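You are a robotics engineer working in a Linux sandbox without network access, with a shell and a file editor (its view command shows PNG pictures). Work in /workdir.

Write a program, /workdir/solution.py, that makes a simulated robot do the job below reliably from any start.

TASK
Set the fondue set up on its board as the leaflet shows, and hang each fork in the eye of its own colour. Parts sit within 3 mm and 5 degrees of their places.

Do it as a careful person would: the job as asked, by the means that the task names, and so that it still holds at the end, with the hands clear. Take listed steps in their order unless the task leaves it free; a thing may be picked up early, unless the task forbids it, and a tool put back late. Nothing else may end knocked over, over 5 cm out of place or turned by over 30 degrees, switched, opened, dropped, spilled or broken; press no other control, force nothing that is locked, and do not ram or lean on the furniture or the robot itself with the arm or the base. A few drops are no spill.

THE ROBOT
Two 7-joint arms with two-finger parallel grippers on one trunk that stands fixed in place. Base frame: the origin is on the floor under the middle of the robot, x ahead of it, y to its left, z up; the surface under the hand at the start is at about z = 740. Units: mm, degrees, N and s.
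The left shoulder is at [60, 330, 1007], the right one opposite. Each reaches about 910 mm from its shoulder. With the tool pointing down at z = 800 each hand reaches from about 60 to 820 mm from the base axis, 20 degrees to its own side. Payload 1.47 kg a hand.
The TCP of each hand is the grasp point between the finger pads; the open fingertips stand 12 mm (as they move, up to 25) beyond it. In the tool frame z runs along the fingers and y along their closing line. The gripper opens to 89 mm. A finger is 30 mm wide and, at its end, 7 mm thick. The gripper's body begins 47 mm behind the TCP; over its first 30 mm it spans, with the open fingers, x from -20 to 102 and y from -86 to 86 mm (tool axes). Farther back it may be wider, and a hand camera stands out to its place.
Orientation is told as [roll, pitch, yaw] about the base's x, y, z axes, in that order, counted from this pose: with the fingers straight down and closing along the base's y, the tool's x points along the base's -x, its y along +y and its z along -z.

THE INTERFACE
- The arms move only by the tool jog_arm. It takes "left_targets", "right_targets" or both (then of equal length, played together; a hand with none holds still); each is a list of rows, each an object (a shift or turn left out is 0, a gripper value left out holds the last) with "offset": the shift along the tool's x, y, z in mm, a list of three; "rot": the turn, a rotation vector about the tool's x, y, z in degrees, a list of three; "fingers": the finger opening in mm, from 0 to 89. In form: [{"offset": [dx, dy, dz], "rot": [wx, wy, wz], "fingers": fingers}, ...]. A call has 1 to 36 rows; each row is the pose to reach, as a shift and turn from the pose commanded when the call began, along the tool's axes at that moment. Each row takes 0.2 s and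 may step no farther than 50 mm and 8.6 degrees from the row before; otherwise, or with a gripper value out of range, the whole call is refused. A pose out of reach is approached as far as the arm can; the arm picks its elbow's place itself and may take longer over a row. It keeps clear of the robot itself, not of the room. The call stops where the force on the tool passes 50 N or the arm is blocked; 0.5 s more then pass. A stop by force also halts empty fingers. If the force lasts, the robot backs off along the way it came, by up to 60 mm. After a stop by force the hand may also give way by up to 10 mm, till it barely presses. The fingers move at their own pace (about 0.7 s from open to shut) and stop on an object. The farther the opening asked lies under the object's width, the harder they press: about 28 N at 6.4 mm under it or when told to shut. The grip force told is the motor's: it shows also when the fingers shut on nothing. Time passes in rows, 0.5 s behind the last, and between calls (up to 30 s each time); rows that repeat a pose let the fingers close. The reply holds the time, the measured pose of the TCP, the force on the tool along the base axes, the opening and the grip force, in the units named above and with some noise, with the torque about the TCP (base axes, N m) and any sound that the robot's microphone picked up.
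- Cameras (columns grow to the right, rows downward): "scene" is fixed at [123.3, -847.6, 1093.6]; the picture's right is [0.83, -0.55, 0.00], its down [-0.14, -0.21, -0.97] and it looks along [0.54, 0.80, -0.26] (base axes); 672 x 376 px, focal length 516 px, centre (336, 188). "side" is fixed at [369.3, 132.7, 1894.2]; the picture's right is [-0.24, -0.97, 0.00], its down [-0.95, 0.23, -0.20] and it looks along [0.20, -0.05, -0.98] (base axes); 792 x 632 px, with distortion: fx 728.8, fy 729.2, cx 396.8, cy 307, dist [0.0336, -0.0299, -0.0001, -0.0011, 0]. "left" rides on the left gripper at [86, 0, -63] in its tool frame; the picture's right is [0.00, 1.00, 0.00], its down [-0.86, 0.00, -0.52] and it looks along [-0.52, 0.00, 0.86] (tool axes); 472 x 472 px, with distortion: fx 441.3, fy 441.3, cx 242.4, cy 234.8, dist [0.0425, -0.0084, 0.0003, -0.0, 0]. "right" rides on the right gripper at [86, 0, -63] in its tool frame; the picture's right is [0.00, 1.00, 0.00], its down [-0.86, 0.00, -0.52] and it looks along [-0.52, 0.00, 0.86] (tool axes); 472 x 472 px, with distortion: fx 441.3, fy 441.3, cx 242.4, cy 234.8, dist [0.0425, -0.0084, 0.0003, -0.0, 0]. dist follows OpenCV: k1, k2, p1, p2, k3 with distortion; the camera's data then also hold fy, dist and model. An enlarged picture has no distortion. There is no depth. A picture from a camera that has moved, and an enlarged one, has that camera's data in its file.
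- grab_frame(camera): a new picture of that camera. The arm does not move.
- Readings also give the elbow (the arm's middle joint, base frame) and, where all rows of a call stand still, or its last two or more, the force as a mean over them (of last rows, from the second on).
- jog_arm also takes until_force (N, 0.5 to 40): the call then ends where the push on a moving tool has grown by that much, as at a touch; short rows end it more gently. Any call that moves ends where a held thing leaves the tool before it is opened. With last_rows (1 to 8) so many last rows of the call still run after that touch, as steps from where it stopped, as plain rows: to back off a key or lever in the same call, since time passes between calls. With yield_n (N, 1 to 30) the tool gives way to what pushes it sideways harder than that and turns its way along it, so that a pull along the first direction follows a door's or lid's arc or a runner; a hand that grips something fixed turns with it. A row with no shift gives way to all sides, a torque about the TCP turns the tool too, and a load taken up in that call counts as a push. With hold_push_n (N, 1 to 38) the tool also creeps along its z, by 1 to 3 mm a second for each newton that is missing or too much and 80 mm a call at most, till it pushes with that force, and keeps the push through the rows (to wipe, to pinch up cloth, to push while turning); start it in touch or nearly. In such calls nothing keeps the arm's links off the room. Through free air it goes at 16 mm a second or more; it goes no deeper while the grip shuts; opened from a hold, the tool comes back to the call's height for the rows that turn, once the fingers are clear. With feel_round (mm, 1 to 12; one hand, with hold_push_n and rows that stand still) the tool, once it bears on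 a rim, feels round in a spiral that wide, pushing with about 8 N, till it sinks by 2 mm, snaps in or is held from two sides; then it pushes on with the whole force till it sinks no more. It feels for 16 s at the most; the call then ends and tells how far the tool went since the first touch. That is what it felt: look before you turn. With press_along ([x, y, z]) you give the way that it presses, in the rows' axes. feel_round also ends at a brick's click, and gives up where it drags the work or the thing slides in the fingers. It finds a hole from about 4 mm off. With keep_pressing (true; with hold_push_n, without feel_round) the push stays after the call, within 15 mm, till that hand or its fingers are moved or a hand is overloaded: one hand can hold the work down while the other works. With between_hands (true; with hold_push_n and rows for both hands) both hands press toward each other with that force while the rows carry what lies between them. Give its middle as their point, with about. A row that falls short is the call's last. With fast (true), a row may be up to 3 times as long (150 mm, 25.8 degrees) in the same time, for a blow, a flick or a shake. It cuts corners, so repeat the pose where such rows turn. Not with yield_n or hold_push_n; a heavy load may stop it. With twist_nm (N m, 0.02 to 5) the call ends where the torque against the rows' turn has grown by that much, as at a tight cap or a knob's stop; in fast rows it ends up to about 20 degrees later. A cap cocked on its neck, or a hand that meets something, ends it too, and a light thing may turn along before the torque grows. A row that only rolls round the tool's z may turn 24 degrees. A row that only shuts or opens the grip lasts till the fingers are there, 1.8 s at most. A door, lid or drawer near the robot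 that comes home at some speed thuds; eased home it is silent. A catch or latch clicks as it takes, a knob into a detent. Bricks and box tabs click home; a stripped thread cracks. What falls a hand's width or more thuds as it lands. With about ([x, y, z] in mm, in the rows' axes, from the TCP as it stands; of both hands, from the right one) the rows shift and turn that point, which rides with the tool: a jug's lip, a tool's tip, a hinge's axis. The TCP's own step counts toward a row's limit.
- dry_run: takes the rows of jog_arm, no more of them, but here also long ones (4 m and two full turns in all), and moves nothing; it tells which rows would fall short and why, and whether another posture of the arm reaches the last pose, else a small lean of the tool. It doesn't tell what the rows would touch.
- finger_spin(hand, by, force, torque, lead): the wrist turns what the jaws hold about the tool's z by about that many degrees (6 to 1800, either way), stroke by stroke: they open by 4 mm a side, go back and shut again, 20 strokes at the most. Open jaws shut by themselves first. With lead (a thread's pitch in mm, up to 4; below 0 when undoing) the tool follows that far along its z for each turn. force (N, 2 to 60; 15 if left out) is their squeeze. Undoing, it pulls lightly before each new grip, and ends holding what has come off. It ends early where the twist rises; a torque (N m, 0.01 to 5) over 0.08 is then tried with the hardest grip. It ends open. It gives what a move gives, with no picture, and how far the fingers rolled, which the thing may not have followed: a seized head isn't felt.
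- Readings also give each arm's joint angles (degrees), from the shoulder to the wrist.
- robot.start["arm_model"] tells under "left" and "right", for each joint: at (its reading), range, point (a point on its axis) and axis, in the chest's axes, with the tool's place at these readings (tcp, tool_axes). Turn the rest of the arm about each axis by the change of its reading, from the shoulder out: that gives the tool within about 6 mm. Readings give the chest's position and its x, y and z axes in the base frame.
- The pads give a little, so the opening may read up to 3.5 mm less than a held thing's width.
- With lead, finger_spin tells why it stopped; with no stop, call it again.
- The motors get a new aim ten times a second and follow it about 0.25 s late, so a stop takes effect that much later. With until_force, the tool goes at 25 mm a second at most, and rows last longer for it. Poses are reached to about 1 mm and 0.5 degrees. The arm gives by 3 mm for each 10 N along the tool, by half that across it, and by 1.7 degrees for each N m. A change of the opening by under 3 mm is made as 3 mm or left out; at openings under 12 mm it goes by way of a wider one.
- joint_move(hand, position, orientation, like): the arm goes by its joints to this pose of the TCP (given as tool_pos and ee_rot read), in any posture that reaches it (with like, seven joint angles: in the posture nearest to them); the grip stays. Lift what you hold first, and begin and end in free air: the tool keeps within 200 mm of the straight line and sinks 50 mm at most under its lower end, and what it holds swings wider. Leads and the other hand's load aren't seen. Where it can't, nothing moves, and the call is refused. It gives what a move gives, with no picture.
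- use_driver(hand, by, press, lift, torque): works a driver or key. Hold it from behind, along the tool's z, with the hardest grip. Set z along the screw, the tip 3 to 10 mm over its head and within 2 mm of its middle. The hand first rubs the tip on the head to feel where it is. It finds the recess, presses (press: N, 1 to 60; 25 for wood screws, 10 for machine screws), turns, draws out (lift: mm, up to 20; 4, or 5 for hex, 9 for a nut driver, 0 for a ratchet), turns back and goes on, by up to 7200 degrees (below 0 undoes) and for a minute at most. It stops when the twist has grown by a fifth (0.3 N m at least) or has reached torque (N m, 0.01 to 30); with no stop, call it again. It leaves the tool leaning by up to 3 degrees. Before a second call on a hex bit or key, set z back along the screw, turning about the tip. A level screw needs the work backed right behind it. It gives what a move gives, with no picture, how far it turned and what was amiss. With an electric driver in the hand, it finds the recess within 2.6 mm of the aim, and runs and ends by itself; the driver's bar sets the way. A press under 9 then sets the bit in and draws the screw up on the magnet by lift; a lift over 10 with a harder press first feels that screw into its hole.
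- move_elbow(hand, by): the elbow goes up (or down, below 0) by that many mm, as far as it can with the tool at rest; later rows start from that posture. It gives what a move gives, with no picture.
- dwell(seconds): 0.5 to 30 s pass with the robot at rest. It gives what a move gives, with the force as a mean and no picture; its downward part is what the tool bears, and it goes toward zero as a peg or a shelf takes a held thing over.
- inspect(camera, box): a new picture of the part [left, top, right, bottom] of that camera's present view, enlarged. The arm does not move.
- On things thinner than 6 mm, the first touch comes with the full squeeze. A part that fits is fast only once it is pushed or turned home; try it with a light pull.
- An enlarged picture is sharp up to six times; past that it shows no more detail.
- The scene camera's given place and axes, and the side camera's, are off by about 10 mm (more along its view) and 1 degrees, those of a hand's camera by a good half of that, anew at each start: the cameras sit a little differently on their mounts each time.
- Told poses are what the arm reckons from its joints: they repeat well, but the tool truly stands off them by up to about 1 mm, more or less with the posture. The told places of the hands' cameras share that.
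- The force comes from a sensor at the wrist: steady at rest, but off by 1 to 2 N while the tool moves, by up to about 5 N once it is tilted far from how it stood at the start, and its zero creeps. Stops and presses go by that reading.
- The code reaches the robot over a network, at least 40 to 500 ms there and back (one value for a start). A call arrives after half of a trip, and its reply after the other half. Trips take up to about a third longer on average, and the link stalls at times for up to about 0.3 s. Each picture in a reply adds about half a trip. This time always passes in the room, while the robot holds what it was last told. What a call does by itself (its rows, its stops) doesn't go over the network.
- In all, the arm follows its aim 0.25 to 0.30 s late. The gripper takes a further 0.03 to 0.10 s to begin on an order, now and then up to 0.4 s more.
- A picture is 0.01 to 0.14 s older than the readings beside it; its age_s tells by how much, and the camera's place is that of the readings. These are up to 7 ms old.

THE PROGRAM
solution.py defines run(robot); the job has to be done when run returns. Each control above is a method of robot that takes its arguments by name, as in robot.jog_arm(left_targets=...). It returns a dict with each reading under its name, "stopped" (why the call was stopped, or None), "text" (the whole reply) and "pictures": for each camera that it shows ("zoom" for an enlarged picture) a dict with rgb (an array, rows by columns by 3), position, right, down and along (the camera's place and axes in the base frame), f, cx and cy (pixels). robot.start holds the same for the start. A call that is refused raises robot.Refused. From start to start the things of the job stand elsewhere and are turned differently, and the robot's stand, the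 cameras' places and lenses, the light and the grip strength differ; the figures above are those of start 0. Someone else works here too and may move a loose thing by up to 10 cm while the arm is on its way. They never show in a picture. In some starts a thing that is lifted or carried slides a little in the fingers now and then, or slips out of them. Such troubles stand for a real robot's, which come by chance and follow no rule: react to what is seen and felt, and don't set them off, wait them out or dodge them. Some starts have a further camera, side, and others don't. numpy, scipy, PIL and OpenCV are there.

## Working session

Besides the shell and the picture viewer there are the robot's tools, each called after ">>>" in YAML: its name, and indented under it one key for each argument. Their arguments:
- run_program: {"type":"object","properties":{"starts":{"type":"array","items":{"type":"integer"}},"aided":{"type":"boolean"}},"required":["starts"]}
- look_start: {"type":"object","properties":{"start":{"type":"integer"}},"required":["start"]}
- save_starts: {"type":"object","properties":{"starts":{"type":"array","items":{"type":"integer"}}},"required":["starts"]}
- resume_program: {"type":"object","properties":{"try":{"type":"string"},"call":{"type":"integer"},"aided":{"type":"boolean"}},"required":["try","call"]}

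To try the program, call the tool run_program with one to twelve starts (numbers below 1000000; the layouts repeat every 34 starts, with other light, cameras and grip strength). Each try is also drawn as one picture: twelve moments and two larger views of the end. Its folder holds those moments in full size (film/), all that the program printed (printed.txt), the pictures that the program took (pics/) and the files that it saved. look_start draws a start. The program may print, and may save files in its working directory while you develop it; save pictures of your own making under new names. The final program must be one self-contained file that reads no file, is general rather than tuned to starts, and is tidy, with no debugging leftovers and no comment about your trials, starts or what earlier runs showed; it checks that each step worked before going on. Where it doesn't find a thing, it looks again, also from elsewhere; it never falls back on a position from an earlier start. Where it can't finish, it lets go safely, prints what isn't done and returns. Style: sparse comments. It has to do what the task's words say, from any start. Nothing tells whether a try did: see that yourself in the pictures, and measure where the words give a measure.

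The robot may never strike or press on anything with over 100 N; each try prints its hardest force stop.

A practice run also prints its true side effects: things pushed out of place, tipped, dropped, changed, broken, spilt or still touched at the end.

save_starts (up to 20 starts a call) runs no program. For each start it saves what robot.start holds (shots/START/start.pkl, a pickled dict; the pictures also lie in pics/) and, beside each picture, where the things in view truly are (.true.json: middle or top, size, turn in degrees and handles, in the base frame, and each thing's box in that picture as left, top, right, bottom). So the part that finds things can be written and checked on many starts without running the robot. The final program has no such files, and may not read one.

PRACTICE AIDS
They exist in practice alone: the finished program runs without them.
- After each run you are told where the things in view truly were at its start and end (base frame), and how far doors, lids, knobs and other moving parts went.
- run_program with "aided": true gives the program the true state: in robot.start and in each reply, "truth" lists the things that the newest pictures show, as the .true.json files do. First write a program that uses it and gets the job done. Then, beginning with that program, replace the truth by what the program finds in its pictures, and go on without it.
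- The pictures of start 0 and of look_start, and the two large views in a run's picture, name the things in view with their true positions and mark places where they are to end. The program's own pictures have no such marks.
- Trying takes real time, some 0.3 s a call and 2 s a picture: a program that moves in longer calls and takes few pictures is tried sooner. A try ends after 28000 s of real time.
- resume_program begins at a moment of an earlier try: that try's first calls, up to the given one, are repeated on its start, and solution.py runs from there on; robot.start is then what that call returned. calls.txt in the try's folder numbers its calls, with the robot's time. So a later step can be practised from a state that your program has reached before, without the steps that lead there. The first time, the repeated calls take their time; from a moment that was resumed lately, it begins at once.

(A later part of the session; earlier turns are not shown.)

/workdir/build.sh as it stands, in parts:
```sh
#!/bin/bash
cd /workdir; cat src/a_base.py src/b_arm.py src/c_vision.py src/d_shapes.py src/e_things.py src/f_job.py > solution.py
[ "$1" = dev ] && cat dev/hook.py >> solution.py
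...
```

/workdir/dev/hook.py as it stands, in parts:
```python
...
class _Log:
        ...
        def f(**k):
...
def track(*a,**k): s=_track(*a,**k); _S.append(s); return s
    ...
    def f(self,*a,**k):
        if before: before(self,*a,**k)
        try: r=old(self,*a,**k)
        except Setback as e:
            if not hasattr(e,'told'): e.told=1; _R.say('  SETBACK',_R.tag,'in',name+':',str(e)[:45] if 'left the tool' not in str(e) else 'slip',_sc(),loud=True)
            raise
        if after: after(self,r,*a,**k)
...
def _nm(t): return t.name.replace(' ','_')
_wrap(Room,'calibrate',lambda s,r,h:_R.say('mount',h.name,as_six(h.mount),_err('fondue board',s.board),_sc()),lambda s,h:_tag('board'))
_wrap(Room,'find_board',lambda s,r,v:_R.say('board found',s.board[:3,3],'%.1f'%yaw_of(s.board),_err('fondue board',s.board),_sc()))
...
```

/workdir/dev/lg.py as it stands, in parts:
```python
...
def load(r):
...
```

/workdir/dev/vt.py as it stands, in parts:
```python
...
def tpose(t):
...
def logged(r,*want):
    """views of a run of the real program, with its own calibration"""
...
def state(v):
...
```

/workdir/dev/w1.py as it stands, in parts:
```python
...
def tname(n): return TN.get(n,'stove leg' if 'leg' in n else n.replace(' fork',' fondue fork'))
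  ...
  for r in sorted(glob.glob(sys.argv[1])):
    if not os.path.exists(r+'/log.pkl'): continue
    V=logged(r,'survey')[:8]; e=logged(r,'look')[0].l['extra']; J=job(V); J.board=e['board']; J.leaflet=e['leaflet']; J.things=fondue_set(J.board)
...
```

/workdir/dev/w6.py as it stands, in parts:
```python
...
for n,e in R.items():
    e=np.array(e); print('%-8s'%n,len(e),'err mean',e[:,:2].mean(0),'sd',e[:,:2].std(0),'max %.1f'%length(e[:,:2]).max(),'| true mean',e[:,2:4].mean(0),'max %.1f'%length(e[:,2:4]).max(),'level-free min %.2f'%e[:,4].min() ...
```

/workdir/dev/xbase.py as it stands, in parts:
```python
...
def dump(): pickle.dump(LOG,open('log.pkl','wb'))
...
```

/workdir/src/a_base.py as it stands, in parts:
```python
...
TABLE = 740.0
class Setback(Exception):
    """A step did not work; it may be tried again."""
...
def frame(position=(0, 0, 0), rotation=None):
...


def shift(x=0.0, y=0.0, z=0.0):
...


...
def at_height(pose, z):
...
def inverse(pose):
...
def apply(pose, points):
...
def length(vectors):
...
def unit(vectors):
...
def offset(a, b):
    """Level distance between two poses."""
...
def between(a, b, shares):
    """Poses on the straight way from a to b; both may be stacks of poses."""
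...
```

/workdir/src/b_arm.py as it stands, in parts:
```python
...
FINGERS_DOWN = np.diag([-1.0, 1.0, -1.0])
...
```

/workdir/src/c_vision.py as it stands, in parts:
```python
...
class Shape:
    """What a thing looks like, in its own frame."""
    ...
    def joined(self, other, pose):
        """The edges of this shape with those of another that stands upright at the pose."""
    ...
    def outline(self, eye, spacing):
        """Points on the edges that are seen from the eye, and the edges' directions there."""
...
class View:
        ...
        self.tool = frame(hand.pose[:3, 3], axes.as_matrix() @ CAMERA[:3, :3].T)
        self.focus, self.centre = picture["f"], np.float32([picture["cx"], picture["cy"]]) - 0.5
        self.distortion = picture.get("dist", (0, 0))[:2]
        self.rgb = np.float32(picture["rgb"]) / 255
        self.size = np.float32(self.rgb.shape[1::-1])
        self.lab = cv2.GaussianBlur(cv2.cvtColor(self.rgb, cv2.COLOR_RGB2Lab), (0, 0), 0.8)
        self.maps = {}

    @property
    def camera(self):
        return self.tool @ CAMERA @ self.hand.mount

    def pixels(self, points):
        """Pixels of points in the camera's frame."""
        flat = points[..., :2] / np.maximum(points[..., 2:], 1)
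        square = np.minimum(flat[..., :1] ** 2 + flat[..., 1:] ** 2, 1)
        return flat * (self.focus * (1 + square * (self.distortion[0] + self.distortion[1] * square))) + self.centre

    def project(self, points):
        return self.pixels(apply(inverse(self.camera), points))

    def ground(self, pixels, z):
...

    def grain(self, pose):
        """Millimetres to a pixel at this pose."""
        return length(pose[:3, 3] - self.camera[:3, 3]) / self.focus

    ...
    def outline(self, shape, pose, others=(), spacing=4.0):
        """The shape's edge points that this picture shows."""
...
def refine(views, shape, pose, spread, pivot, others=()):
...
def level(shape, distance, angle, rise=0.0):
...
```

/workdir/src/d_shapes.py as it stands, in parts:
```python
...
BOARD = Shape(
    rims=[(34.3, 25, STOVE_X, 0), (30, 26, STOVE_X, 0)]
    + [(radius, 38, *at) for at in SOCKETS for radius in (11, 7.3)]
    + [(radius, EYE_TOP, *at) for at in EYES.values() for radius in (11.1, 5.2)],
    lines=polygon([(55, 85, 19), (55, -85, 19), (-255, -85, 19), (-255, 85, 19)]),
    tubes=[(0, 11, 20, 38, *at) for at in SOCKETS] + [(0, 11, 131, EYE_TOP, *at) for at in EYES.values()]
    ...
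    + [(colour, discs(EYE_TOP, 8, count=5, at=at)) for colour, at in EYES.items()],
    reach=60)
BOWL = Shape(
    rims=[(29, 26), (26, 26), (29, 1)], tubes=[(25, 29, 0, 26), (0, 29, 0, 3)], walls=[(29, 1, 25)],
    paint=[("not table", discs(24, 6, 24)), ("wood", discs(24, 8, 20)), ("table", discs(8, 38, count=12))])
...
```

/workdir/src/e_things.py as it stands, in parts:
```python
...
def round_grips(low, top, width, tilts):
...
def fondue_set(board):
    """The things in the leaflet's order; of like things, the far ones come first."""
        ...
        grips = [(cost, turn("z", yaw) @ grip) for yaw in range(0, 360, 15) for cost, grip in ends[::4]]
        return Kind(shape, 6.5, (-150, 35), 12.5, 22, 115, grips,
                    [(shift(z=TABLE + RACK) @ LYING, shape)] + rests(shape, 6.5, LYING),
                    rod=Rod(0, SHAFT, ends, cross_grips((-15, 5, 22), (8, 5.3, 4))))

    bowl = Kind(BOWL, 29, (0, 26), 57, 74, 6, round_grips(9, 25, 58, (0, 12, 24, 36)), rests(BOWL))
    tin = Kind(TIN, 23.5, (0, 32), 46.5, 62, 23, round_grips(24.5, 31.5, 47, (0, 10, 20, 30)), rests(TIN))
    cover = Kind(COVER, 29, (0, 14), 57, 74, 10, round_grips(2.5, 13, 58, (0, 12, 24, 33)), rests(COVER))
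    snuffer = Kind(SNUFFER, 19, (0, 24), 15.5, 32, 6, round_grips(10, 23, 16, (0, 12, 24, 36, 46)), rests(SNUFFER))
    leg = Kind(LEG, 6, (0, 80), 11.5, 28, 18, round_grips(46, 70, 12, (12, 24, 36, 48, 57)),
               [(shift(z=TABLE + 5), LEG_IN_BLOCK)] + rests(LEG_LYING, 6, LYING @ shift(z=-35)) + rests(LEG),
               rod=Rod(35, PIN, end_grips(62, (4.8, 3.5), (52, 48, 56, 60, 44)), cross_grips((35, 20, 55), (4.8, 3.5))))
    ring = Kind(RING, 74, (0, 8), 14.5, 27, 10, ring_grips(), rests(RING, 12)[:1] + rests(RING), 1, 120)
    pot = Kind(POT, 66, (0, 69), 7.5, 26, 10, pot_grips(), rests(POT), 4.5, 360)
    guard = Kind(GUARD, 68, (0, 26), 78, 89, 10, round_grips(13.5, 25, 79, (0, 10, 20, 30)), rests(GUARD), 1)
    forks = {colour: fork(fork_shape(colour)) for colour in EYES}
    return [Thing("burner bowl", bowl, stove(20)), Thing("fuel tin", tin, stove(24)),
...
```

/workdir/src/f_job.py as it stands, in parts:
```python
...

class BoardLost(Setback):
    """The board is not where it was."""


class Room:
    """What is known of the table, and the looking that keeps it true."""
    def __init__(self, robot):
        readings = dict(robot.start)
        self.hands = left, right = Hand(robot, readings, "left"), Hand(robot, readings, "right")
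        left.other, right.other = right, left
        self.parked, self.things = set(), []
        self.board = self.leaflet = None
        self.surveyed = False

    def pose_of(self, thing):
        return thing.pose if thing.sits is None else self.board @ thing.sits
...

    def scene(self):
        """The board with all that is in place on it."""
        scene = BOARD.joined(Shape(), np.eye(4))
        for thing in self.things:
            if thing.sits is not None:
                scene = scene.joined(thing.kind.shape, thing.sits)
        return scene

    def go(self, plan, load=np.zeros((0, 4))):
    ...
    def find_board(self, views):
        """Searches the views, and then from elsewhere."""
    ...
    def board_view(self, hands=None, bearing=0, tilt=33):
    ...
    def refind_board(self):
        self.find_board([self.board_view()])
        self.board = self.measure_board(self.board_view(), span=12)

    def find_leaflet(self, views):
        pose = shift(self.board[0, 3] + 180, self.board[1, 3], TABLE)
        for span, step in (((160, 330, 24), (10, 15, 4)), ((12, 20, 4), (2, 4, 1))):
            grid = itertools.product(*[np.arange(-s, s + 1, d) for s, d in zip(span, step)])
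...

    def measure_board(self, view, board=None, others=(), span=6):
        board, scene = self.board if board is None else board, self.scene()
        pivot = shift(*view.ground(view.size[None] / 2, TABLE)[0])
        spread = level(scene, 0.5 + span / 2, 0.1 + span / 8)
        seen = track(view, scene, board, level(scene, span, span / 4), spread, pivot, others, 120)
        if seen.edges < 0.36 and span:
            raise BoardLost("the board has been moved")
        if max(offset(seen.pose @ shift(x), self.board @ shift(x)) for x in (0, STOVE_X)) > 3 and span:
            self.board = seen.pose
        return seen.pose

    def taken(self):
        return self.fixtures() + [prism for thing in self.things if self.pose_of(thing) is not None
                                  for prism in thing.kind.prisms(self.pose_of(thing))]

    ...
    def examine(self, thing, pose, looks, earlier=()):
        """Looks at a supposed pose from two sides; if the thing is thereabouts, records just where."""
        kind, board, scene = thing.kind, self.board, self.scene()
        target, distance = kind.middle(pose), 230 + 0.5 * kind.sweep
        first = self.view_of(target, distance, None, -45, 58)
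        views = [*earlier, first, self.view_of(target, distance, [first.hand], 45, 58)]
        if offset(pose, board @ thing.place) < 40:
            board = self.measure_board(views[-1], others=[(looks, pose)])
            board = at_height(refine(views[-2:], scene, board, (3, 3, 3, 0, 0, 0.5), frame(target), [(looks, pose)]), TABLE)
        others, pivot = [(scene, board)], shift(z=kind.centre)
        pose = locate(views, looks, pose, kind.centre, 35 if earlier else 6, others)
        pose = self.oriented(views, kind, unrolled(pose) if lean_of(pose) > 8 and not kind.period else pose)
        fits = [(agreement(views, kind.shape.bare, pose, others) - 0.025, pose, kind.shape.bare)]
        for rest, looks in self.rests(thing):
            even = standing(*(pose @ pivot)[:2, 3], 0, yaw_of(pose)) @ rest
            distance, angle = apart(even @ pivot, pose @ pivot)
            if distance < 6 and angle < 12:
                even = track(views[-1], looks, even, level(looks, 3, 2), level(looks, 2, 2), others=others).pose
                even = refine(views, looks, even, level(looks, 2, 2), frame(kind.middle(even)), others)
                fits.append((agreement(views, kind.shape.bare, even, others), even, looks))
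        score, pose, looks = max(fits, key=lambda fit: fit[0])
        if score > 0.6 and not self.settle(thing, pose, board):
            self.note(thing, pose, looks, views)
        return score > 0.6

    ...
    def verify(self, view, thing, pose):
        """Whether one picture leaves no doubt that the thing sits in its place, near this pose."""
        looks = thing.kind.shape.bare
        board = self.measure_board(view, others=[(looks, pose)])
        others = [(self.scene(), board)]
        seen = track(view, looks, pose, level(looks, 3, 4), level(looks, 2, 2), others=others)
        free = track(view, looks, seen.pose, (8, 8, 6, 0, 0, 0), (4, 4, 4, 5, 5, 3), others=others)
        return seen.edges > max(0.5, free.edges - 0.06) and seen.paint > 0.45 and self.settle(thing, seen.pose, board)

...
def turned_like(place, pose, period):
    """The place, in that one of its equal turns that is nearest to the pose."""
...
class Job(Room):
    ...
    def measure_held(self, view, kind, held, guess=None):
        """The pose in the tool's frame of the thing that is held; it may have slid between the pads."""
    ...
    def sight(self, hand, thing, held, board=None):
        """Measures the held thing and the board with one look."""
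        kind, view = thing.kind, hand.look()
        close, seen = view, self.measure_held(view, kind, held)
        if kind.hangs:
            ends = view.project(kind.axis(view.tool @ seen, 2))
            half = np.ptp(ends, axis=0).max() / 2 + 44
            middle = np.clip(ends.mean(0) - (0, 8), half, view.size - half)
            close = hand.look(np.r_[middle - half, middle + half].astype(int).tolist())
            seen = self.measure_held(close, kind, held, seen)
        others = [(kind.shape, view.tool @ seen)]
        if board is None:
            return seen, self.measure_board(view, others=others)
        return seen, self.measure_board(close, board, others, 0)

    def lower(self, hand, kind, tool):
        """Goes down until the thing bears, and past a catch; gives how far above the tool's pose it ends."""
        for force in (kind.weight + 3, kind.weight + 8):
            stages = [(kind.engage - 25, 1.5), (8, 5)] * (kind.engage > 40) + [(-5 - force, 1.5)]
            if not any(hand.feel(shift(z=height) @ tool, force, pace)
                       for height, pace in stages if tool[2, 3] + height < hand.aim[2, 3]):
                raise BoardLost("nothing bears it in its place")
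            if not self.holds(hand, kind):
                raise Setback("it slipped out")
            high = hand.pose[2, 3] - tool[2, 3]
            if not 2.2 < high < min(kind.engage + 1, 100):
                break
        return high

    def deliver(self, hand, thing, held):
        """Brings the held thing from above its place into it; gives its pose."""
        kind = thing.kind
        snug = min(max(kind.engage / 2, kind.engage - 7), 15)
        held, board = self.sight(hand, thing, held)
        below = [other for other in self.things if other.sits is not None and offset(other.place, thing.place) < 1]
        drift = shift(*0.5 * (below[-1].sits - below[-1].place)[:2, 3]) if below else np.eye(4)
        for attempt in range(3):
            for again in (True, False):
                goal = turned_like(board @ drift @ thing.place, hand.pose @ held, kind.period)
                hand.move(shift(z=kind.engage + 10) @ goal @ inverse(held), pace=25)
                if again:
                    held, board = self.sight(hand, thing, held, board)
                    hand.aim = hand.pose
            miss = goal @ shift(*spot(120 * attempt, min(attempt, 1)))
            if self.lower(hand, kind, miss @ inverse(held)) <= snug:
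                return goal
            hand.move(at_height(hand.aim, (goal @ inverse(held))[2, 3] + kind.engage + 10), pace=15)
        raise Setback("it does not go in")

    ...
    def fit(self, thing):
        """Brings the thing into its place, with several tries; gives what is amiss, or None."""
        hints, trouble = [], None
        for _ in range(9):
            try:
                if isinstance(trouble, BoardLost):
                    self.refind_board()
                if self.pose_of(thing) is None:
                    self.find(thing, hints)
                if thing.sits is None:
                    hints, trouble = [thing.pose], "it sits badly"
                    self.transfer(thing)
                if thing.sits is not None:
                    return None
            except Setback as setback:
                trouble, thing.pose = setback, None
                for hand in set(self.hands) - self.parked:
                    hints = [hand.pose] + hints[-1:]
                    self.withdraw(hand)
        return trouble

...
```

```bash
cd /workdir/dev && cat > w10.py <<'EOF'
# truth at hover and after
from w1 import *
R={}
for r in sorted(glob.glob(sys.argv[1])):
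    if not os.path.exists(r+'/log.pkl'): continue
    L=pickle.load(open(r+'/log.pkl','rb')); hov=None
    for l in L:
        w=l['tag'].split()
        if w[0] not in('hover','after') or not l['truth']: continue
        nm=w[1].replace('_',' '); e=l['extra']; T={t.name:t for t in fondue_set(e['board'])}; t=T[nm]
        B=[tpose(x) for x in l['truth'] if x['name']=='fondue board']; TT=[x for x in l['truth'] if x['name']==tname(nm)]
        if not B or not TT: continue
        P=B[0]@t.place; pos=lambda x: np.array(x['centre']) if t.kind.hangs else tpose(x)[:3,3]
        x=min(TT,key=lambda x:length((pos(x)-P[:3,3])[:2])); d=pos(x)-P[:3,3]
        rot=l['read'][l['hand']+'_ee_rot']; Rm=Rotation.from_euler('xyz',rot,degrees=True).as_matrix()@FINGERS_DOWN
        if w[0]=='hover': hov=(nm,d,Rm,x['tilt'])
        elif hov and hov[0]==nm:
            y=unit(hov[2][:2,1]); f=np.array([y[1],-y[0]]); f*=np.sign(f@hov[2][:2,0])
            tl=np.degrees(np.arccos(-hov[2][2,2]))
            R.setdefault(nm.split()[-1 if 'leg' not in nm else 0],[]).append((r[-2:],tl,hov[1][:2]@f,hov[1][:2]@y,d[:2]@f,d[:2]@y,length(d[:2])))
for n,e in R.items():
    a=np.array([x[1:] for x in e]); print('%-8s'%n,len(e),'hover fwd/side',a[:,1:3].mean(0),a[:,1:3].std(0),'after',a[:,3:5].mean(0),a[:,3:5].std(0),'max %.1f'%a[:,5].max())
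    if n in sys.argv[2:]:
        for x in e: print('    ',x[0],np.array(x[1:]).round(1))
EOF
OMP_NUM_THREADS=1 python w10.py '/workdir/runs/01[467]*' snuffer cover pot guard
```

```text
bowl     17 hover fwd/side [-0.33  0.18] [0.78 0.53] after [-0.36  0.01] [0.57 0.45] max 1.3
tin      17 hover fwd/side [0.06 0.08] [0.49 0.59] after [0.32 0.3 ] [0.73 0.55] max 2.2
cover    17 hover fwd/side [0.13 0.3 ] [0.73 0.54] after [0.21 0.45] [0.7  0.52] max 2.2
     44 [ 0.2 -0.5 -0.5 -0.5 -0.5  0.7]
     45 [ 0.4  0.6  0.8 -0.8  0.5  0.9]
     46 [ 0.2  0.   0.   0.9 -0.4  1. ]
     47 [11.8  1.3  0.6  0.4  0.9  1. ]
     48 [ 0.2  0.7 -0.4  1.2  0.5  1.3]
     49 [11.4  2.2  0.   2.2  0.   2.2]
     51 [0.5 0.  0.  0.  0.  0. ]
     52 [ 0.5 -0.7  0.8 -0.7  0.8  1.1]
     53 [11.9  0.   0.   0.   0.   0. ]
     54 [ 0.1 -0.4  1.1 -0.4  1.1  1.2]
     55 [ 0.1 -0.1  0.9 -0.1  0.9  0.9]
     56 [23.7 -0.7 -0.6  0.4  1.   1.1]
     57 [0.1 0.4 0.9 0.  0.  0. ]
     58 [ 0.2 -0.8  0.5  0.6  0.8  1. ]
     59 [0.4 0.  0.  0.  0.  0. ]
     60 [0.3 0.  0.  0.3 1.  1. ]
     61 [0.1 0.1 0.9 0.1 0.9 0.9]
snuffer  20 hover fwd/side [0.14 0.29] [0.94 0.65] after [0.14 0.45] [0.71 1.1 ] max 2.8
     44 [12.1 -0.5 -0.4  0.4  0.   0.4]
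     45 [ 0.3 -1.6 -1.  -0.5 -2.7  2.8]
     46 [36.1  0.7  0.7  0.   0.   0. ]
     47 [12.1 -0.8 -0.5 -1.1  1.7  2. ]
     48 [11.9  1.4  1.2  0.7  0.5  0.8]
     49 [24.1  0.8  0.4  0.4  1.3  1.4]
     51 [12.   0.   0.   0.6 -0.8  1. ]
     52 [24.  -0.1 -0.1  0.1  1.3  1.4]
     52 [ 0.1  0.7 -0.8  0.7  0.6  0.9]
     52 [ 0.1  0.9 -0.3  0.2  1.   1. ]
     53 [12.3  0.2  1.   0.2  1.   1. ]
     54 [36.2 -1.1  0.4 -0.6 -0.5  0.8]
     55 [ 0.1  1.3  0.6 -0.1  0.9  0.9]
     56 [23.9  0.6  0.5 -0.3 -0.1  0.3]
     57 [35.9  0.8  0.6  0.4  2.8  2.8]
     57 [0.3 1.5 1.6 2.5 1.3 2.8]
     58 [23.9  0.9  0.6  0.1  0.   0.1]
     59 [ 0.2 -0.7  0.7  0.   0.   0. ]
     60 [36.1 -1.4  0.  -0.7  0.7  1. ]
     61 [23.9 -0.7  0.6 -0.2 -0.2  0.3]
leg      50 hover fwd/side [0.01 0.2 ] [0.8  0.57] after [ 0.01 -0.02] [0.42 0.52] max 1.3
ring     16 hover fwd/side [ 0.07 -0.2 ] [1.3  0.93] after [-0.05  0.03] [0.57 0.72] max 2.6
pot      8 hover fwd/side [-0.13 -0.73] [0.87 0.54] after [-0.22 -0.46] [0.82 0.66] max 2.4
     44 [18.  -1.  -0.1 -1.  -0.1  1. ]
     45 [16.4 -0.7 -0.7  0.2 -0.4  0.5]
     46 [ 8.3  0.9 -0.7  0.1  0.1  0.1]
     47 [15.  -0.5 -1.1 -0.5  0.4  0.6]
     48 [29.3 -1.4 -2.  -1.4 -2.   2.4]
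     48 [17.1  0.6 -0.6  0.6 -0.6  0.8]
     49 [16.9 -0.  -0.5 -0.9 -0.7  1.2]
     51 [ 8.2  1.2 -0.3  1.2 -0.3  1.2]
guard    16 hover fwd/side [0.11 0.22] [1.21 0.57] after [0.41 0.35] [1.   0.77] max 3.2
     44 [10.7 -0.6  0.3  0.7  0.5  0.9]
     45 [10.3  0.1 -0.1  0.6  0.8  1. ]
     46 [10.3  0.   0.   1.3  0.6  1.4]
     47 [19.9  3.6  0.1  3.1 -0.7  3.2]
     48 [0.3 0.3 0.8 0.6 1.7 1.8]
     49 [19.7  0.5  0.9  0.5  0.9  1. ]
     51 [ 0.2 -0.8  0.6  0.   0.   0. ]
     52 [10.  -0.1  0.  -0.1  0.   0.1]
     53 [19.7  0.   0.  -0.5 -0.8  1. ]
     54 [ 0.4 -0.4 -0.7  0.2  0.1  0.3]
     55 [ 0.7  0.8  0.4 -0.   1.   1. ]
     56 [20.  -2.3  0.7 -1.7  1.5  2.2]
     57 [ 0.3  1.3  0.6  0.9 -0.3  1. ]
     59 [ 0.1 -0.4 -0.9 -0.4 -0.9  1. ]
     60 [10.2  0.9 -0.5  1.4  0.3  1.4]
     61 [10.2 -0.9  1.3  0.1  0.9  0.9]
fork     77 hover fwd/side [-0.01  0.33] [0.73 0.83] after [0.07 0.01] [0.73 0.72] max 2.5
```

```bash
cd /workdir/dev && cat > w11.py <<'EOF'
# relative error at hover, for variants of the board measure
from w1 import *
import vt
R={}
def placed(J,board): return [(t.kind.shape,board@t.sits) for t in J.things if t.sits is not None]
def mb(J,view,board,others,span,mode):
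    if mode=='none': return board
    scene=J.scene()
    if mode=='bare': scene=BOARD.joined(Shape(),np.eye(4)); others=list(others)+placed(J,board)
    if mode=='nominal':
        scene=BOARD.joined(Shape(),np.eye(4))
        for t in J.things:
            if t.sits is not None: scene=scene.joined(t.kind.shape,turned_like(t.place,t.sits,t.kind.period))
    if mode=='firm':
        scene=BOARD.joined(Shape(),np.eye(4)); others=list(others)
        for t in J.things:
            if t.sits is None: continue
            if t.name in('fuel tin','burner cover','snuffer','pot','splash guard') or t.kind.hangs: others.append((t.kind.shape,board@t.sits))
            else: scene=scene.joined(t.kind.shape,t.sits)
    pivot = shift(*view.ground(view.size[None] / 2, TABLE)[0])
    spread = level(scene, 0.5 + span / 2, 0.1 + span / 8)
    s=track(view, scene, board, level(scene, span, span / 4), spread, pivot, others, 120)
    mb.n=len(view.outline(scene,s.pose,others)[0]); mb.e=s.edges
    return s.pose
MODES=['none','scene','nominal','bare','firm']
for r in sorted(glob.glob(sys.argv[1])):
    if not os.path.exists(r+'/log.pkl'): continue
    V=logged(r,'sight','hover'); B=None
    for i,v in enumerate(V):
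        J,T=state(v); t=T[v.tag.split()[1]]; k=t.kind; held=v.l['extra']['held']
        if k.hangs and v.focus>500 and v.tag.startswith('sight'): continue
        if k.hangs and v.focus<500 and v.tag.startswith('hover'): guess=J.measure_held(v,k,held); continue
        if v.tag.startswith('sight'):
            new=V[i+1+k.hangs].l['extra']['held'] if i+1+k.hangs<len(V) and V[i+1+k.hangs].tag.startswith('hover') else held
            B={m:mb(J,v,J.board,[(k.shape,v.tool@new)],6,m) for m in MODES}; B1=dict(B); continue
        new=J.measure_held(v,k,held,guess if k.hangs else None); P=v.tool@new
        B={m:mb(J,v,B[m],[(k.shape,P)],0,m) for m in MODES}
        TB=[tpose(x) for x in v.l['truth'] if x['name']=='fondue board']; TT=[x for x in v.l['truth'] if x['name']==tname(t.name)]
        if not TB or not TT: continue
        pos=lambda x: np.array(x['centre']) if k.hangs else tpose(x)[:3,3]
        me=apply(P,[(0,0,-57.5*k.hangs)])[0]; x=min(TT,key=lambda x:length(pos(x)-me)); true=(pos(x)-(TB[0]@t.place)[:3,3])[:2]
        y=unit(v.tool[:2,1]); f=np.array([y[1],-y[0]]); f*=np.sign(f@v.tool[:2,0]); F=np.array([f,y])
        row=[F@((me-(b@t.place)[:3,3])[:2]-true) for b in list(B.values())+[B1['scene'],B1['bare'],B1['firm']]]
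        R.setdefault(t.name.split()[-1 if 'leg' not in t.name else 0],[]).append(row)
    del V
pickle.dump(R,open('w11.pkl','wb'))
print(MODES,'+ first view only scene/bare/firm')
for n,e in R.items():
    e=np.array(e); print('%-8s'%n,len(e),'rms',np.sqrt((e**2).sum(-1).mean(0)),'max',length(e).max(0).round(1)); print('             fwd mean',e[...,0].mean(0),'side',e[...,1].mean(0))
EOF
time OMP_NUM_THREADS=1 python w11.py '/workdir/runs/01[467]*'
```

```text
['none', 'scene', 'nominal', 'bare', 'firm'] + first view only scene/bare/firm
bowl     17 rms [0.83 1.12 1.12 1.12 1.12 0.95 0.95 0.95] max [1.8 2.2 2.2 2.2 2.2 1.8 1.8 1.8]
             fwd mean [-0.13  0.73  0.73  0.73  0.73  0.51  0.51  0.51] side [-0.16 -0.15 -0.15 -0.15 -0.15 -0.2  -0.2  -0.2 ]
tin      17 rms [0.83 0.7  0.69 0.66 0.7  0.75 0.75 0.75] max [1.5 1.5 1.1 1.3 1.5 1.8 1.2 1.8]
             fwd mean [-0.41  0.13  0.12 -0.18  0.13 -0.17 -0.36 -0.17] side [-0.13 -0.29 -0.13 -0.27 -0.29 -0.23 -0.19 -0.23]
cover    17 rms [0.99 1.05 1.04 0.91 0.97 0.94 0.84 0.9 ] max [1.8 2.1 2.1 1.5 2.  1.9 1.6 1.7]
             fwd mean [-0.09  0.52  0.39  0.16  0.44  0.23 -0.05  0.19] side [-0.31 -0.45 -0.36 -0.43 -0.44 -0.42 -0.33 -0.41]
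snuffer  20 rms [1.24 0.76 0.77 0.61 0.63 0.82 0.7  0.72] max [2.8 1.9 1.9 1.  1.2 1.9 1.1 1.2]
             fwd mean [-0.29 -0.   -0.09 -0.    0.01 -0.17 -0.13 -0.13] side [-0.26 -0.11 -0.11 -0.01 -0.03 -0.17 -0.14 -0.14]
leg      66 rms [3.08 2.97 2.96 3.01 2.97 2.97 2.99 2.98] max [7.3 7.4 7.4 7.7 7.4 7.5 7.5 7.5]
             fwd mean [-1.34 -1.26 -1.27 -1.38 -1.36 -1.35 -1.39 -1.38] side [-0.19 -0.03  0.03  0.   -0.02 -0.06 -0.06 -0.06]
ring     16 rms [1.19 1.   0.94 1.03 0.96 1.14 1.14 1.07] max [2.8 1.8 2.1 1.7 1.7 1.9 1.9 1.8]
             fwd mean [-0.08 -0.01 -0.04 -0.42 -0.3  -0.3  -0.53 -0.34] side [-0.06  0.12  0.15  0.08  0.08  0.13  0.08  0.09]
pot      18 rms [1.   1.19 1.33 1.33 1.2  1.23 1.31 1.24] max [1.7 2.8 2.8 2.9 2.9 2.5 2.5 2.5]
             fwd mean [-0.13 -0.07 -0.08 -0.41 -0.05 -0.16 -0.46 -0.15] side [-0.03 -0.02 -0.04  0.   -0.04  0.    0.04 -0.01]
guard    16 rms [0.85 1.23 1.2  1.29 1.37 1.16 1.33 1.4 ] max [1.7 2.3 2.8 3.3 2.8 1.8 3.3 2.9]
             fwd mean [-0.01  0.18 -0.18 -0.46 -0.31  0.19 -0.52 -0.37] side [-0.44 -0.61 -0.   -0.6  -0.2  -0.63 -0.59 -0.22]
fork     79 rms [1.24 0.88 0.9  0.74 0.72 1.   0.89 0.86] max [3.3 1.7 1.9 1.6 1.6 2.  2.  2. ]
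             fwd mean [ 0.05 -0.04  0.09 -0.06 -0.11  0.04  0.05 -0.07] side [-0.37 -0.12 -0.13  0.04  0.04 -0.34 -0.05 -0.04]
real	9m6.757s
user	8m50.865s
sys	0m5.791s
```

```bash
cd /workdir/dev && cat > w12.py <<'EOF'
import pickle,numpy as np
np.set_printoptions(precision=2,suppress=True,linewidth=190)
R=pickle.load(open('w11.pkl','rb'))
for n,e in R.items():
    e=np.array(e)
    if n=='leg': e=e[np.linalg.norm(e[:,4],axis=-1)<2.5]
    for j,m in ((1,'scene'),(3,'bare'),(4,'firm'),(7,'firm1')):
        print('%-8s %-6s'%(n,m),len(e),np.array([np.sqrt((((1-w)*e[:,0]+w*e[:,j])**2).sum(-1).mean()) for w in (0,.3,.5,.7,1)]),np.array([np.linalg.norm((1-w)*e[:,0]+w*e[:,j],axis=-1).max() for w in (0,.3,.5,.7,1)]).round(1))
e=np.array(R['leg']); print(e[:,4].round(1).tolist())
EOF
python w12.py
```

```text
bowl     scene  17 [0.83 0.79 0.84 0.92 1.12] [1.8 1.9 2.  2.  2.2]
bowl     bare   17 [0.83 0.79 0.84 0.92 1.12] [1.8 1.9 2.  2.  2.2]
bowl     firm   17 [0.83 0.79 0.84 0.92 1.12] [1.8 1.9 2.  2.  2.2]
bowl     firm1  17 [0.83 0.79 0.8  0.84 0.95] [1.8 1.8 1.8 1.8 1.8]
tin      scene  17 [0.83 0.71 0.66 0.65 0.7 ] [1.5 1.3 1.2 1.3 1.5]
tin      bare   17 [0.83 0.74 0.7  0.67 0.66] [1.5 1.2 1.1 1.2 1.3]
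tin      firm   17 [0.83 0.71 0.66 0.65 0.7 ] [1.5 1.3 1.2 1.3 1.5]
tin      firm1  17 [0.83 0.76 0.73 0.72 0.75] [1.5 1.4 1.4 1.5 1.8]
cover    scene  17 [0.99 0.92 0.91 0.95 1.05] [1.8 1.8 1.8 1.9 2.1]
cover    bare   17 [0.99 0.93 0.91 0.9  0.91] [1.8 1.7 1.6 1.6 1.5]
cover    firm   17 [0.99 0.91 0.89 0.9  0.97] [1.8 1.7 1.8 1.9 2. ]
cover    firm1  17 [0.99 0.92 0.9  0.89 0.9 ] [1.8 1.7 1.7 1.7 1.7]
snuffer  scene  20 [1.24 0.95 0.8  0.72 0.76] [2.8 2.  1.5 1.5 1.9]
snuffer  bare   20 [1.24 0.95 0.78 0.66 0.61] [2.8 2.  1.5 1.1 1. ]
snuffer  firm   20 [1.24 0.95 0.78 0.67 0.63] [2.8 2.  1.5 1.1 1.2]
snuffer  firm1  20 [1.24 0.98 0.83 0.74 0.72] [2.8 2.1 1.6 1.3 1.2]
leg      scene  52 [1.41 1.13 0.98 0.88 0.85] [2.8 2.3 2.3 2.3 2.4]
leg      bare   52 [1.41 1.13 0.98 0.87 0.84] [2.8 2.3 2.3 2.4 2.5]
leg      firm   52 [1.41 1.13 0.98 0.87 0.84] [2.8 2.3 2.3 2.4 2.5]
leg      firm1  52 [1.41 1.14 1.   0.89 0.86] [2.8 2.3 2.3 2.4 2.5]
ring     scene  16 [1.19 1.03 0.96 0.94 1.  ] [2.8 2.5 2.3 2.1 1.8]
ring     bare   16 [1.19 1.02 0.96 0.95 1.03] [2.8 2.5 2.2 2.  1.7]
ring     firm   16 [1.19 1.02 0.94 0.91 0.96] [2.8 2.5 2.3 2.  1.7]
ring     firm1  16 [1.19 1.05 1.   0.99 1.07] [2.8 2.5 2.3 2.1 1.8]
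pot      scene  18 [1.   1.01 1.04 1.09 1.19] [1.7 2.  2.3 2.5 2.8]
pot      bare   18 [1.   1.06 1.12 1.19 1.33] [1.7 2.  2.2 2.5 2.9]
pot      firm   18 [1.   1.01 1.05 1.1  1.2 ] [1.7 2.  2.3 2.5 2.9]
pot      firm1  18 [1.   1.03 1.07 1.13 1.24] [1.7 1.9 2.1 2.3 2.5]
guard    scene  16 [0.85 0.88 0.94 1.04 1.23] [1.7 1.4 1.7 1.9 2.3]
guard    bare   16 [0.85 0.89 0.97 1.08 1.29] [1.7 1.7 2.1 2.6 3.3]
guard    firm   16 [0.85 0.87 0.96 1.1  1.37] [1.7 1.3 1.7 2.1 2.8]
guard    firm1  16 [0.85 0.88 0.98 1.12 1.4 ] [1.7 1.4 1.8 2.2 2.9]
fork     scene  79 [1.24 1.   0.88 0.83 0.88] [3.3 2.5 2.  1.9 1.7]
fork     bare   79 [1.24 0.96 0.81 0.72 0.74] [3.3 2.5 1.9 1.4 1.6]
fork     firm   79 [1.24 0.95 0.8  0.71 0.72] [3.3 2.5 2.  1.4 1.6]
fork     firm1  79 [1.24 0.99 0.87 0.81 0.86] [3.3 2.7 2.3 1.9 2. ]
[[0.3, 0.1], [1.0, 0.4], [0.3, -0.1], [-0.5, 1.1], [-2.2, 1.1], [-5.5, 1.0], [-5.0, 0.5], [-1.9, 1.4], [0.9, 0.2], [-7.4, 0.3], [-7.1, 0.0], [-7.1, 0.2], [-7.1, 0.1], [-4.5, 0.0], [-6.4, 0.1], [-6.3, 0.0], [-6.0, 0.3], [-5.7, -0.0], [-6.3, -0.1], [-5.8, 0.2], [-6.2, 0.3], [0.5, 0.1], [0.2, -1.2], [0.2, -1.0], [-0.6, -0.5], [-0.4, -0.2], [-0.1, -0.2], [-0.3, 0.0], [-0.8, -0.2], [0.3, 0.4], [-0.2, -0.1], [-0.4, -1.0], [-0.9, -0.7], [-0.8, 0.3], [-0.2, 0.6], [0.3, 0.2], [-0.1, 0.6], [1.0, -0.0], [0.7, 0.3], [0.3, -0.7], [-0.6, -0.6], [-0.1, 0.4], [0.3, 0.3], [-0.7, -0.4], [0.3, -0.0], [0.0, -0.2], [0.2, -1.3], [-0.6, -0.7], [0.3, -0.6], [0.1, 0.3], [0.5, -0.1], [-0.0, 0.1], [-0.7, -0.4], [0.3, 0.2], [-0.4, -0.1], [-0.1, 0.1], [0.2, -0.2], [0.4, 0.3], [-0.3, 0.4], [-0.3, -0.6], [-0.5, 0.3], [0.5, -0.6], [-0.4, -0.6], [0.2, -0.4], [1.0, -0.3], [0.4, -0.2]]
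```

```bash
cd /workdir && python - <<'EOF'
import re
p='src/f_job.py'; s=open(p).read()
def rep(a,b):
    global s
    assert s.count(a)==1,(s.count(a),a)
    s=s.replace(a,b)
rep('''

class BoardLost(Setback):
    """The board is not where it was."""
''','')
rep('''        self.surveyed = False

''','''        self.surveyed = self.board_in_doubt = False

''')
rep('''    def scene(self):
        """The board with all that is in place on it."""
        scene = BOARD.joined(Shape(), np.eye(4))
        for thing in self.things:
            if thing.sits is not None:
                scene = scene.joined(thing.kind.shape, thing.sits)
        return scene
''','''    def placed(self, board):
        return [(thing.kind.shape, board @ thing.sits) for thing in self.things if thing.sits is not None]

    def scene(self):
        """The edges of the board and of all that is in place on it."""
        scene = BOARD_EDGES
        for shape, pose in self.placed(np.eye(4)):
            scene = scene.joined(shape, pose)
        return scene
''')
rep('''        self.find_board([self.board_view()])
        self.board = self.measure_board(self.board_view(), span=12)
''','''        self.find_board([self.board_view()])
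        views = [self.board_view(bearing=bearing) for bearing in (-45, 45)]
        board = self.follow_board(views[-1], 12).pose
        self.board = refine(views, BOARD, board, level(BOARD, 3, 1), board @ shift(-100), self.placed(board))
        self.board_in_doubt = False
''')
rep(s[s.index('    def measure_board('):s.index('    def taken(')],'''    def follow_board(self, view, span, others=()):
        seen = track(view, self.scene(), self.board, level(BOARD, span, span / 4), level(BOARD, span / 2, span / 8),
                     view.middle, others, 120)
        if seen.edges < 0.36:
            self.board_in_doubt = True
            raise Setback("the board has been moved")
        return seen

    def measure_board(self, view, others):
        """Where a picture shows the board. In the end only its own edges count, as the parts on it have play."""
        board = self.follow_board(view, 6, others).pose
        if offset(board @ inverse(self.board) @ view.middle, view.middle) > 3.5:
            self.board, self.board_in_doubt = board, True
        return refine([view], BOARD, board, level(BOARD, 1, 0.4), view.middle, others + self.placed(board))

    def weighed(self, board, kind):
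        """Between what was known of the board and what is seen now; a wide part hides much of it."""
        return between(self.board, board, [0.4 if kind.radius > 60 else 0.8])[0]

''')
rep('''            board = self.measure_board(views[-1], others=[(looks, pose)])
            board = at_height(refine(views[-2:], scene, board, (3, 3, 3, 0, 0, 0.5), frame(target), [(looks, pose)]), TABLE)
''','''            board = self.measure_board(views[-1], [(looks, pose)])
            others = [(looks, pose)] + self.placed(board)
            board = at_height(refine(views[-2:], BOARD, board, (3, 3, 3, 0, 0, 0.5), frame(target), others), TABLE)
''')
rep('''        board = self.measure_board(view, others=[(looks, pose)])
''','''        board = self.weighed(self.measure_board(view, [(looks, pose)]), thing.kind)
''')
rep('''            return seen, self.measure_board(view, others=others)
        return seen, self.measure_board(close, board, others, 0)
''','''            return seen, self.measure_board(view, others)
        span, spread = level(BOARD, 2 * kind.hangs, 0), level(BOARD, 0.5, 0.1)
        return seen, track(close, BOARD_EDGES, board, span, spread, close.middle, others + self.placed(board)).pose
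''')
rep('''                raise BoardLost("nothing bears it in its place")
''','''                self.board_in_doubt = True
                raise Setback("nothing bears it in its place")
''')
rep('''        below = [other for other in self.things if other.sits is not None and offset(other.place, thing.place) < 1]
        drift = shift(*0.5 * (below[-1].sits - below[-1].place)[:2, 3]) if below else np.eye(4)
''','')
rep('turned_like(board @ drift @ thing.place,','turned_like(self.weighed(board, kind) @ thing.place,')
rep('''        raise Setback("it does not go in")''','''        self.board_in_doubt = True
        raise Setback("it does not go in")''')
rep('if isinstance(trouble, BoardLost):','if self.board_in_doubt:')
open(p,'w').write(s)
p='src/d_shapes.py'; s=open(p).read()
rep('''    reach=60)
BOWL''','''    reach=60)
BOARD_EDGES = replace(BOARD, paint=[])
BOWL''')
open(p,'w').write(s)
p='src/c_vision.py'; s=open(p).read()
rep('''    def grain(self, pose):''','''    @property
    def middle(self):
        """The spot of the table in the middle of the picture."""
        return frame(self.ground(self.size[None] / 2, TABLE)[0])

    def grain(self, pose):''')
open(p,'w').write(s)
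p='src/e_things.py'; s=open(p).read()
rep('round_grips(10, 23, 16,','round_grips(12, 23, 16,')
open(p,'w').write(s)
EOF
cd dev && cat > w11.py <<'EOF'
# relative error at hover and at verify with the present code
from w1 import *
import vt
R={}; Q={}
def trel(v,t,me):
    k=t.kind; TB=[tpose(x) for x in v.l['truth'] if x['name']=='fondue board']; TT=[x for x in v.l['truth'] if x['name']==tname(t.name)]
    if not TB or not TT: return None
    pos=lambda x: np.array(x['centre']) if k.hangs or 'leg' in t.name else tpose(x)[:3,3]
    x=min(TT,key=lambda x:length(pos(x)-me)); return (pos(x)-(TB[0]@t.place)[:3,3])[:2]
def mid(t,P): return apply(P,[(0,0,-57.5*t.kind.hangs+40*('leg' in t.name))])[0]
def key(t): return t.name.split()[-1 if 'leg' not in t.name else 0]
for r in sorted(glob.glob(sys.argv[1])):
    if not os.path.exists(r+'/log.pkl'): continue
    V=logged(r,'sight','hover','after'); B=None; i=0
    while i<len(V):
        v=V[i]; J,T=state(v); J.board_in_doubt=False; t=T[v.tag.split()[1]]; k=t.kind; b0=J.board
        y=unit(v.tool[:2,1]); f=np.array([y[1],-y[0]]); f*=np.sign(f@v.tool[:2,0]); F=np.array([f,y])
        try:
          if v.tag.startswith('after'):
            i+=1; pose=v.l['extra']['pose']
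            if offset(pose,J.board@t.place)>20: continue
            looks=k.shape.bare; b=J.measure_board(v,[(looks,pose)])
            seen = track(v, looks, pose, level(looks, 3, 4), level(looks, 2, 2), others=[(J.scene(),b)]); me=mid(t,seen.pose); true=trel(v,t,me)
            if true is not None: Q.setdefault(key(t),[]).append([F@((me-(x@t.place)[:3,3])[:2]-true) for x in (b0,b)])
          else:
            q=V[i:i+1+k.hangs]; i+=len(q); v.hand.look=lambda *a:q.pop(0)
            held,B=J.sight(v.hand,t,v.l['extra']['held'],B if v.tag.startswith('hover') else None)
            me=mid(t,v.tool@held); true=trel(v,t,me)
            if v.tag.startswith('hover') and true is not None: R.setdefault(key(t),[]).append([F@((me-(x@t.place)[:3,3])[:2]-true) for x in (b0,B)])
        except Setback as e: print(r[-2:],v.tag,e)
        if J.board_in_doubt: print(r[-2:],v.tag,'doubt',flush=True)
    del V
for nm,D in (('hover',R),('verify',Q)):
  for n,e in D.items():
    e=np.array(e); W=(0,.4,.8,1); E=[(1-w)*e[:,0]+w*e[:,1] for w in W]
    print(nm,'%-8s'%n,len(e),'rms',np.array([np.sqrt((x**2).sum(-1).mean()) for x in E]),'max',np.array([length(x).max() for x in E]).round(1),'mean',E[0].mean(0),E[-1].mean(0))
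EOF
(OMP_NUM_THREADS=1 python w11.py '/workdir/runs/01[67]*' > w11a.txt 2>&1 &) ; time OMP_NUM_THREADS=1 python w11.py '/workdir/runs/014*'; sleep 60; cat w11a.txt
```

```text
hover bowl     7 rms [0.81 0.83 0.94 1.02] max [1.1 1.2 1.4 1.6] mean [-0.05 -0.13] [ 0.56 -0.04]
hover tin      7 rms [0.67 0.61 0.6  0.62] max [1.2 0.9 0.8 0.8] mean [-0.35 -0.08] [-0.15 -0.19]
hover cover    7 rms [1.06 0.99 0.93 0.91] max [1.8 1.6 1.5 1.4] mean [-0.18 -0.12] [-0.03 -0.18]
hover snuffer  7 rms [1.24 0.9  0.66 0.62] max [2.2 1.5 0.9 1. ] mean [-0.25 -0.03] [-0.18  0.3 ]
hover leg      37 rms [1.54 1.38 1.3  1.3 ] max [4.6 4.6 4.7 4.7] mean [ 0.19 -0.2 ] [0.02 0.15]
hover ring     7 rms [1.26 1.1  0.97 0.93] max [2.8 2.4 1.9 1.7] mean [ 0.31 -0.12] [-0.08 -0.12]
hover pot      8 rms [0.88 0.86 0.9  0.94] max [1.2 1.2 1.3 1.4] mean [-0.05  0.37] [-0.33  0.49]
hover guard    7 rms [0.76 0.78 0.84 0.89] max [1.2 1.3 1.4 1.5] mean [-0.11 -0.36] [-0.47 -0.52]
hover fork     34 rms [1.36 0.9  0.65 0.7 ] max [3.3 2.2 1.5 1.6] mean [-0.2  -0.44] [-0.22  0.26]
verify bowl     7 rms [0.7  0.67 0.65 0.65] max [1.1 1.1 1.1 1.2] mean [0.22 0.14] [0.3  0.17]
verify tin      7 rms [0.84 0.76 0.69 0.66] max [1.6 1.4 1.2 1. ] mean [-0.12 -0.05] [-0.01 -0.04]
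verify cover    7 rms [0.82 0.74 0.68 0.66] max [1.4 1.3 1.2 1.2] mean [-0.16  0.22] [-0.16  0.2 ]
verify snuffer  7 rms [1.17 0.87 0.63 0.56] max [2.2 1.6 1.  0.9] mean [ 0.19 -0.11] [0.1  0.08]
verify leg      21 rms [1.35 1.05 0.87 0.85] max [2.9 2.2 1.5 1.3] mean [ 0.1  -0.07] [-0.11  0.07]
verify ring     7 rms [0.98 0.81 0.65 0.59] max [2.  1.7 1.4 1.3] mean [ 0.15 -0.05] [-0.07 -0.05]
verify pot      8 rms [0.99 0.88 0.87 0.9 ] max [1.6 1.3 1.6 1.9] mean [0.29 0.28] [-0.31  0.21]
verify guard    7 rms [0.94 0.84 0.83 0.87] max [1.5 1.2 1.3 1.4] mean [ 0.52 -0.35] [-0.1 -0.5]
verify fork     32 rms [1.26 0.92 0.81 0.86] max [3.  1.9 1.7 1.9] mean [-0.3  -0.21] [-0.37  0.21]
56 sight purple_fork doubt
56 after purple_fork doubt
real	3m8.815s
user	3m4.588s
sys	0m2.323s
```

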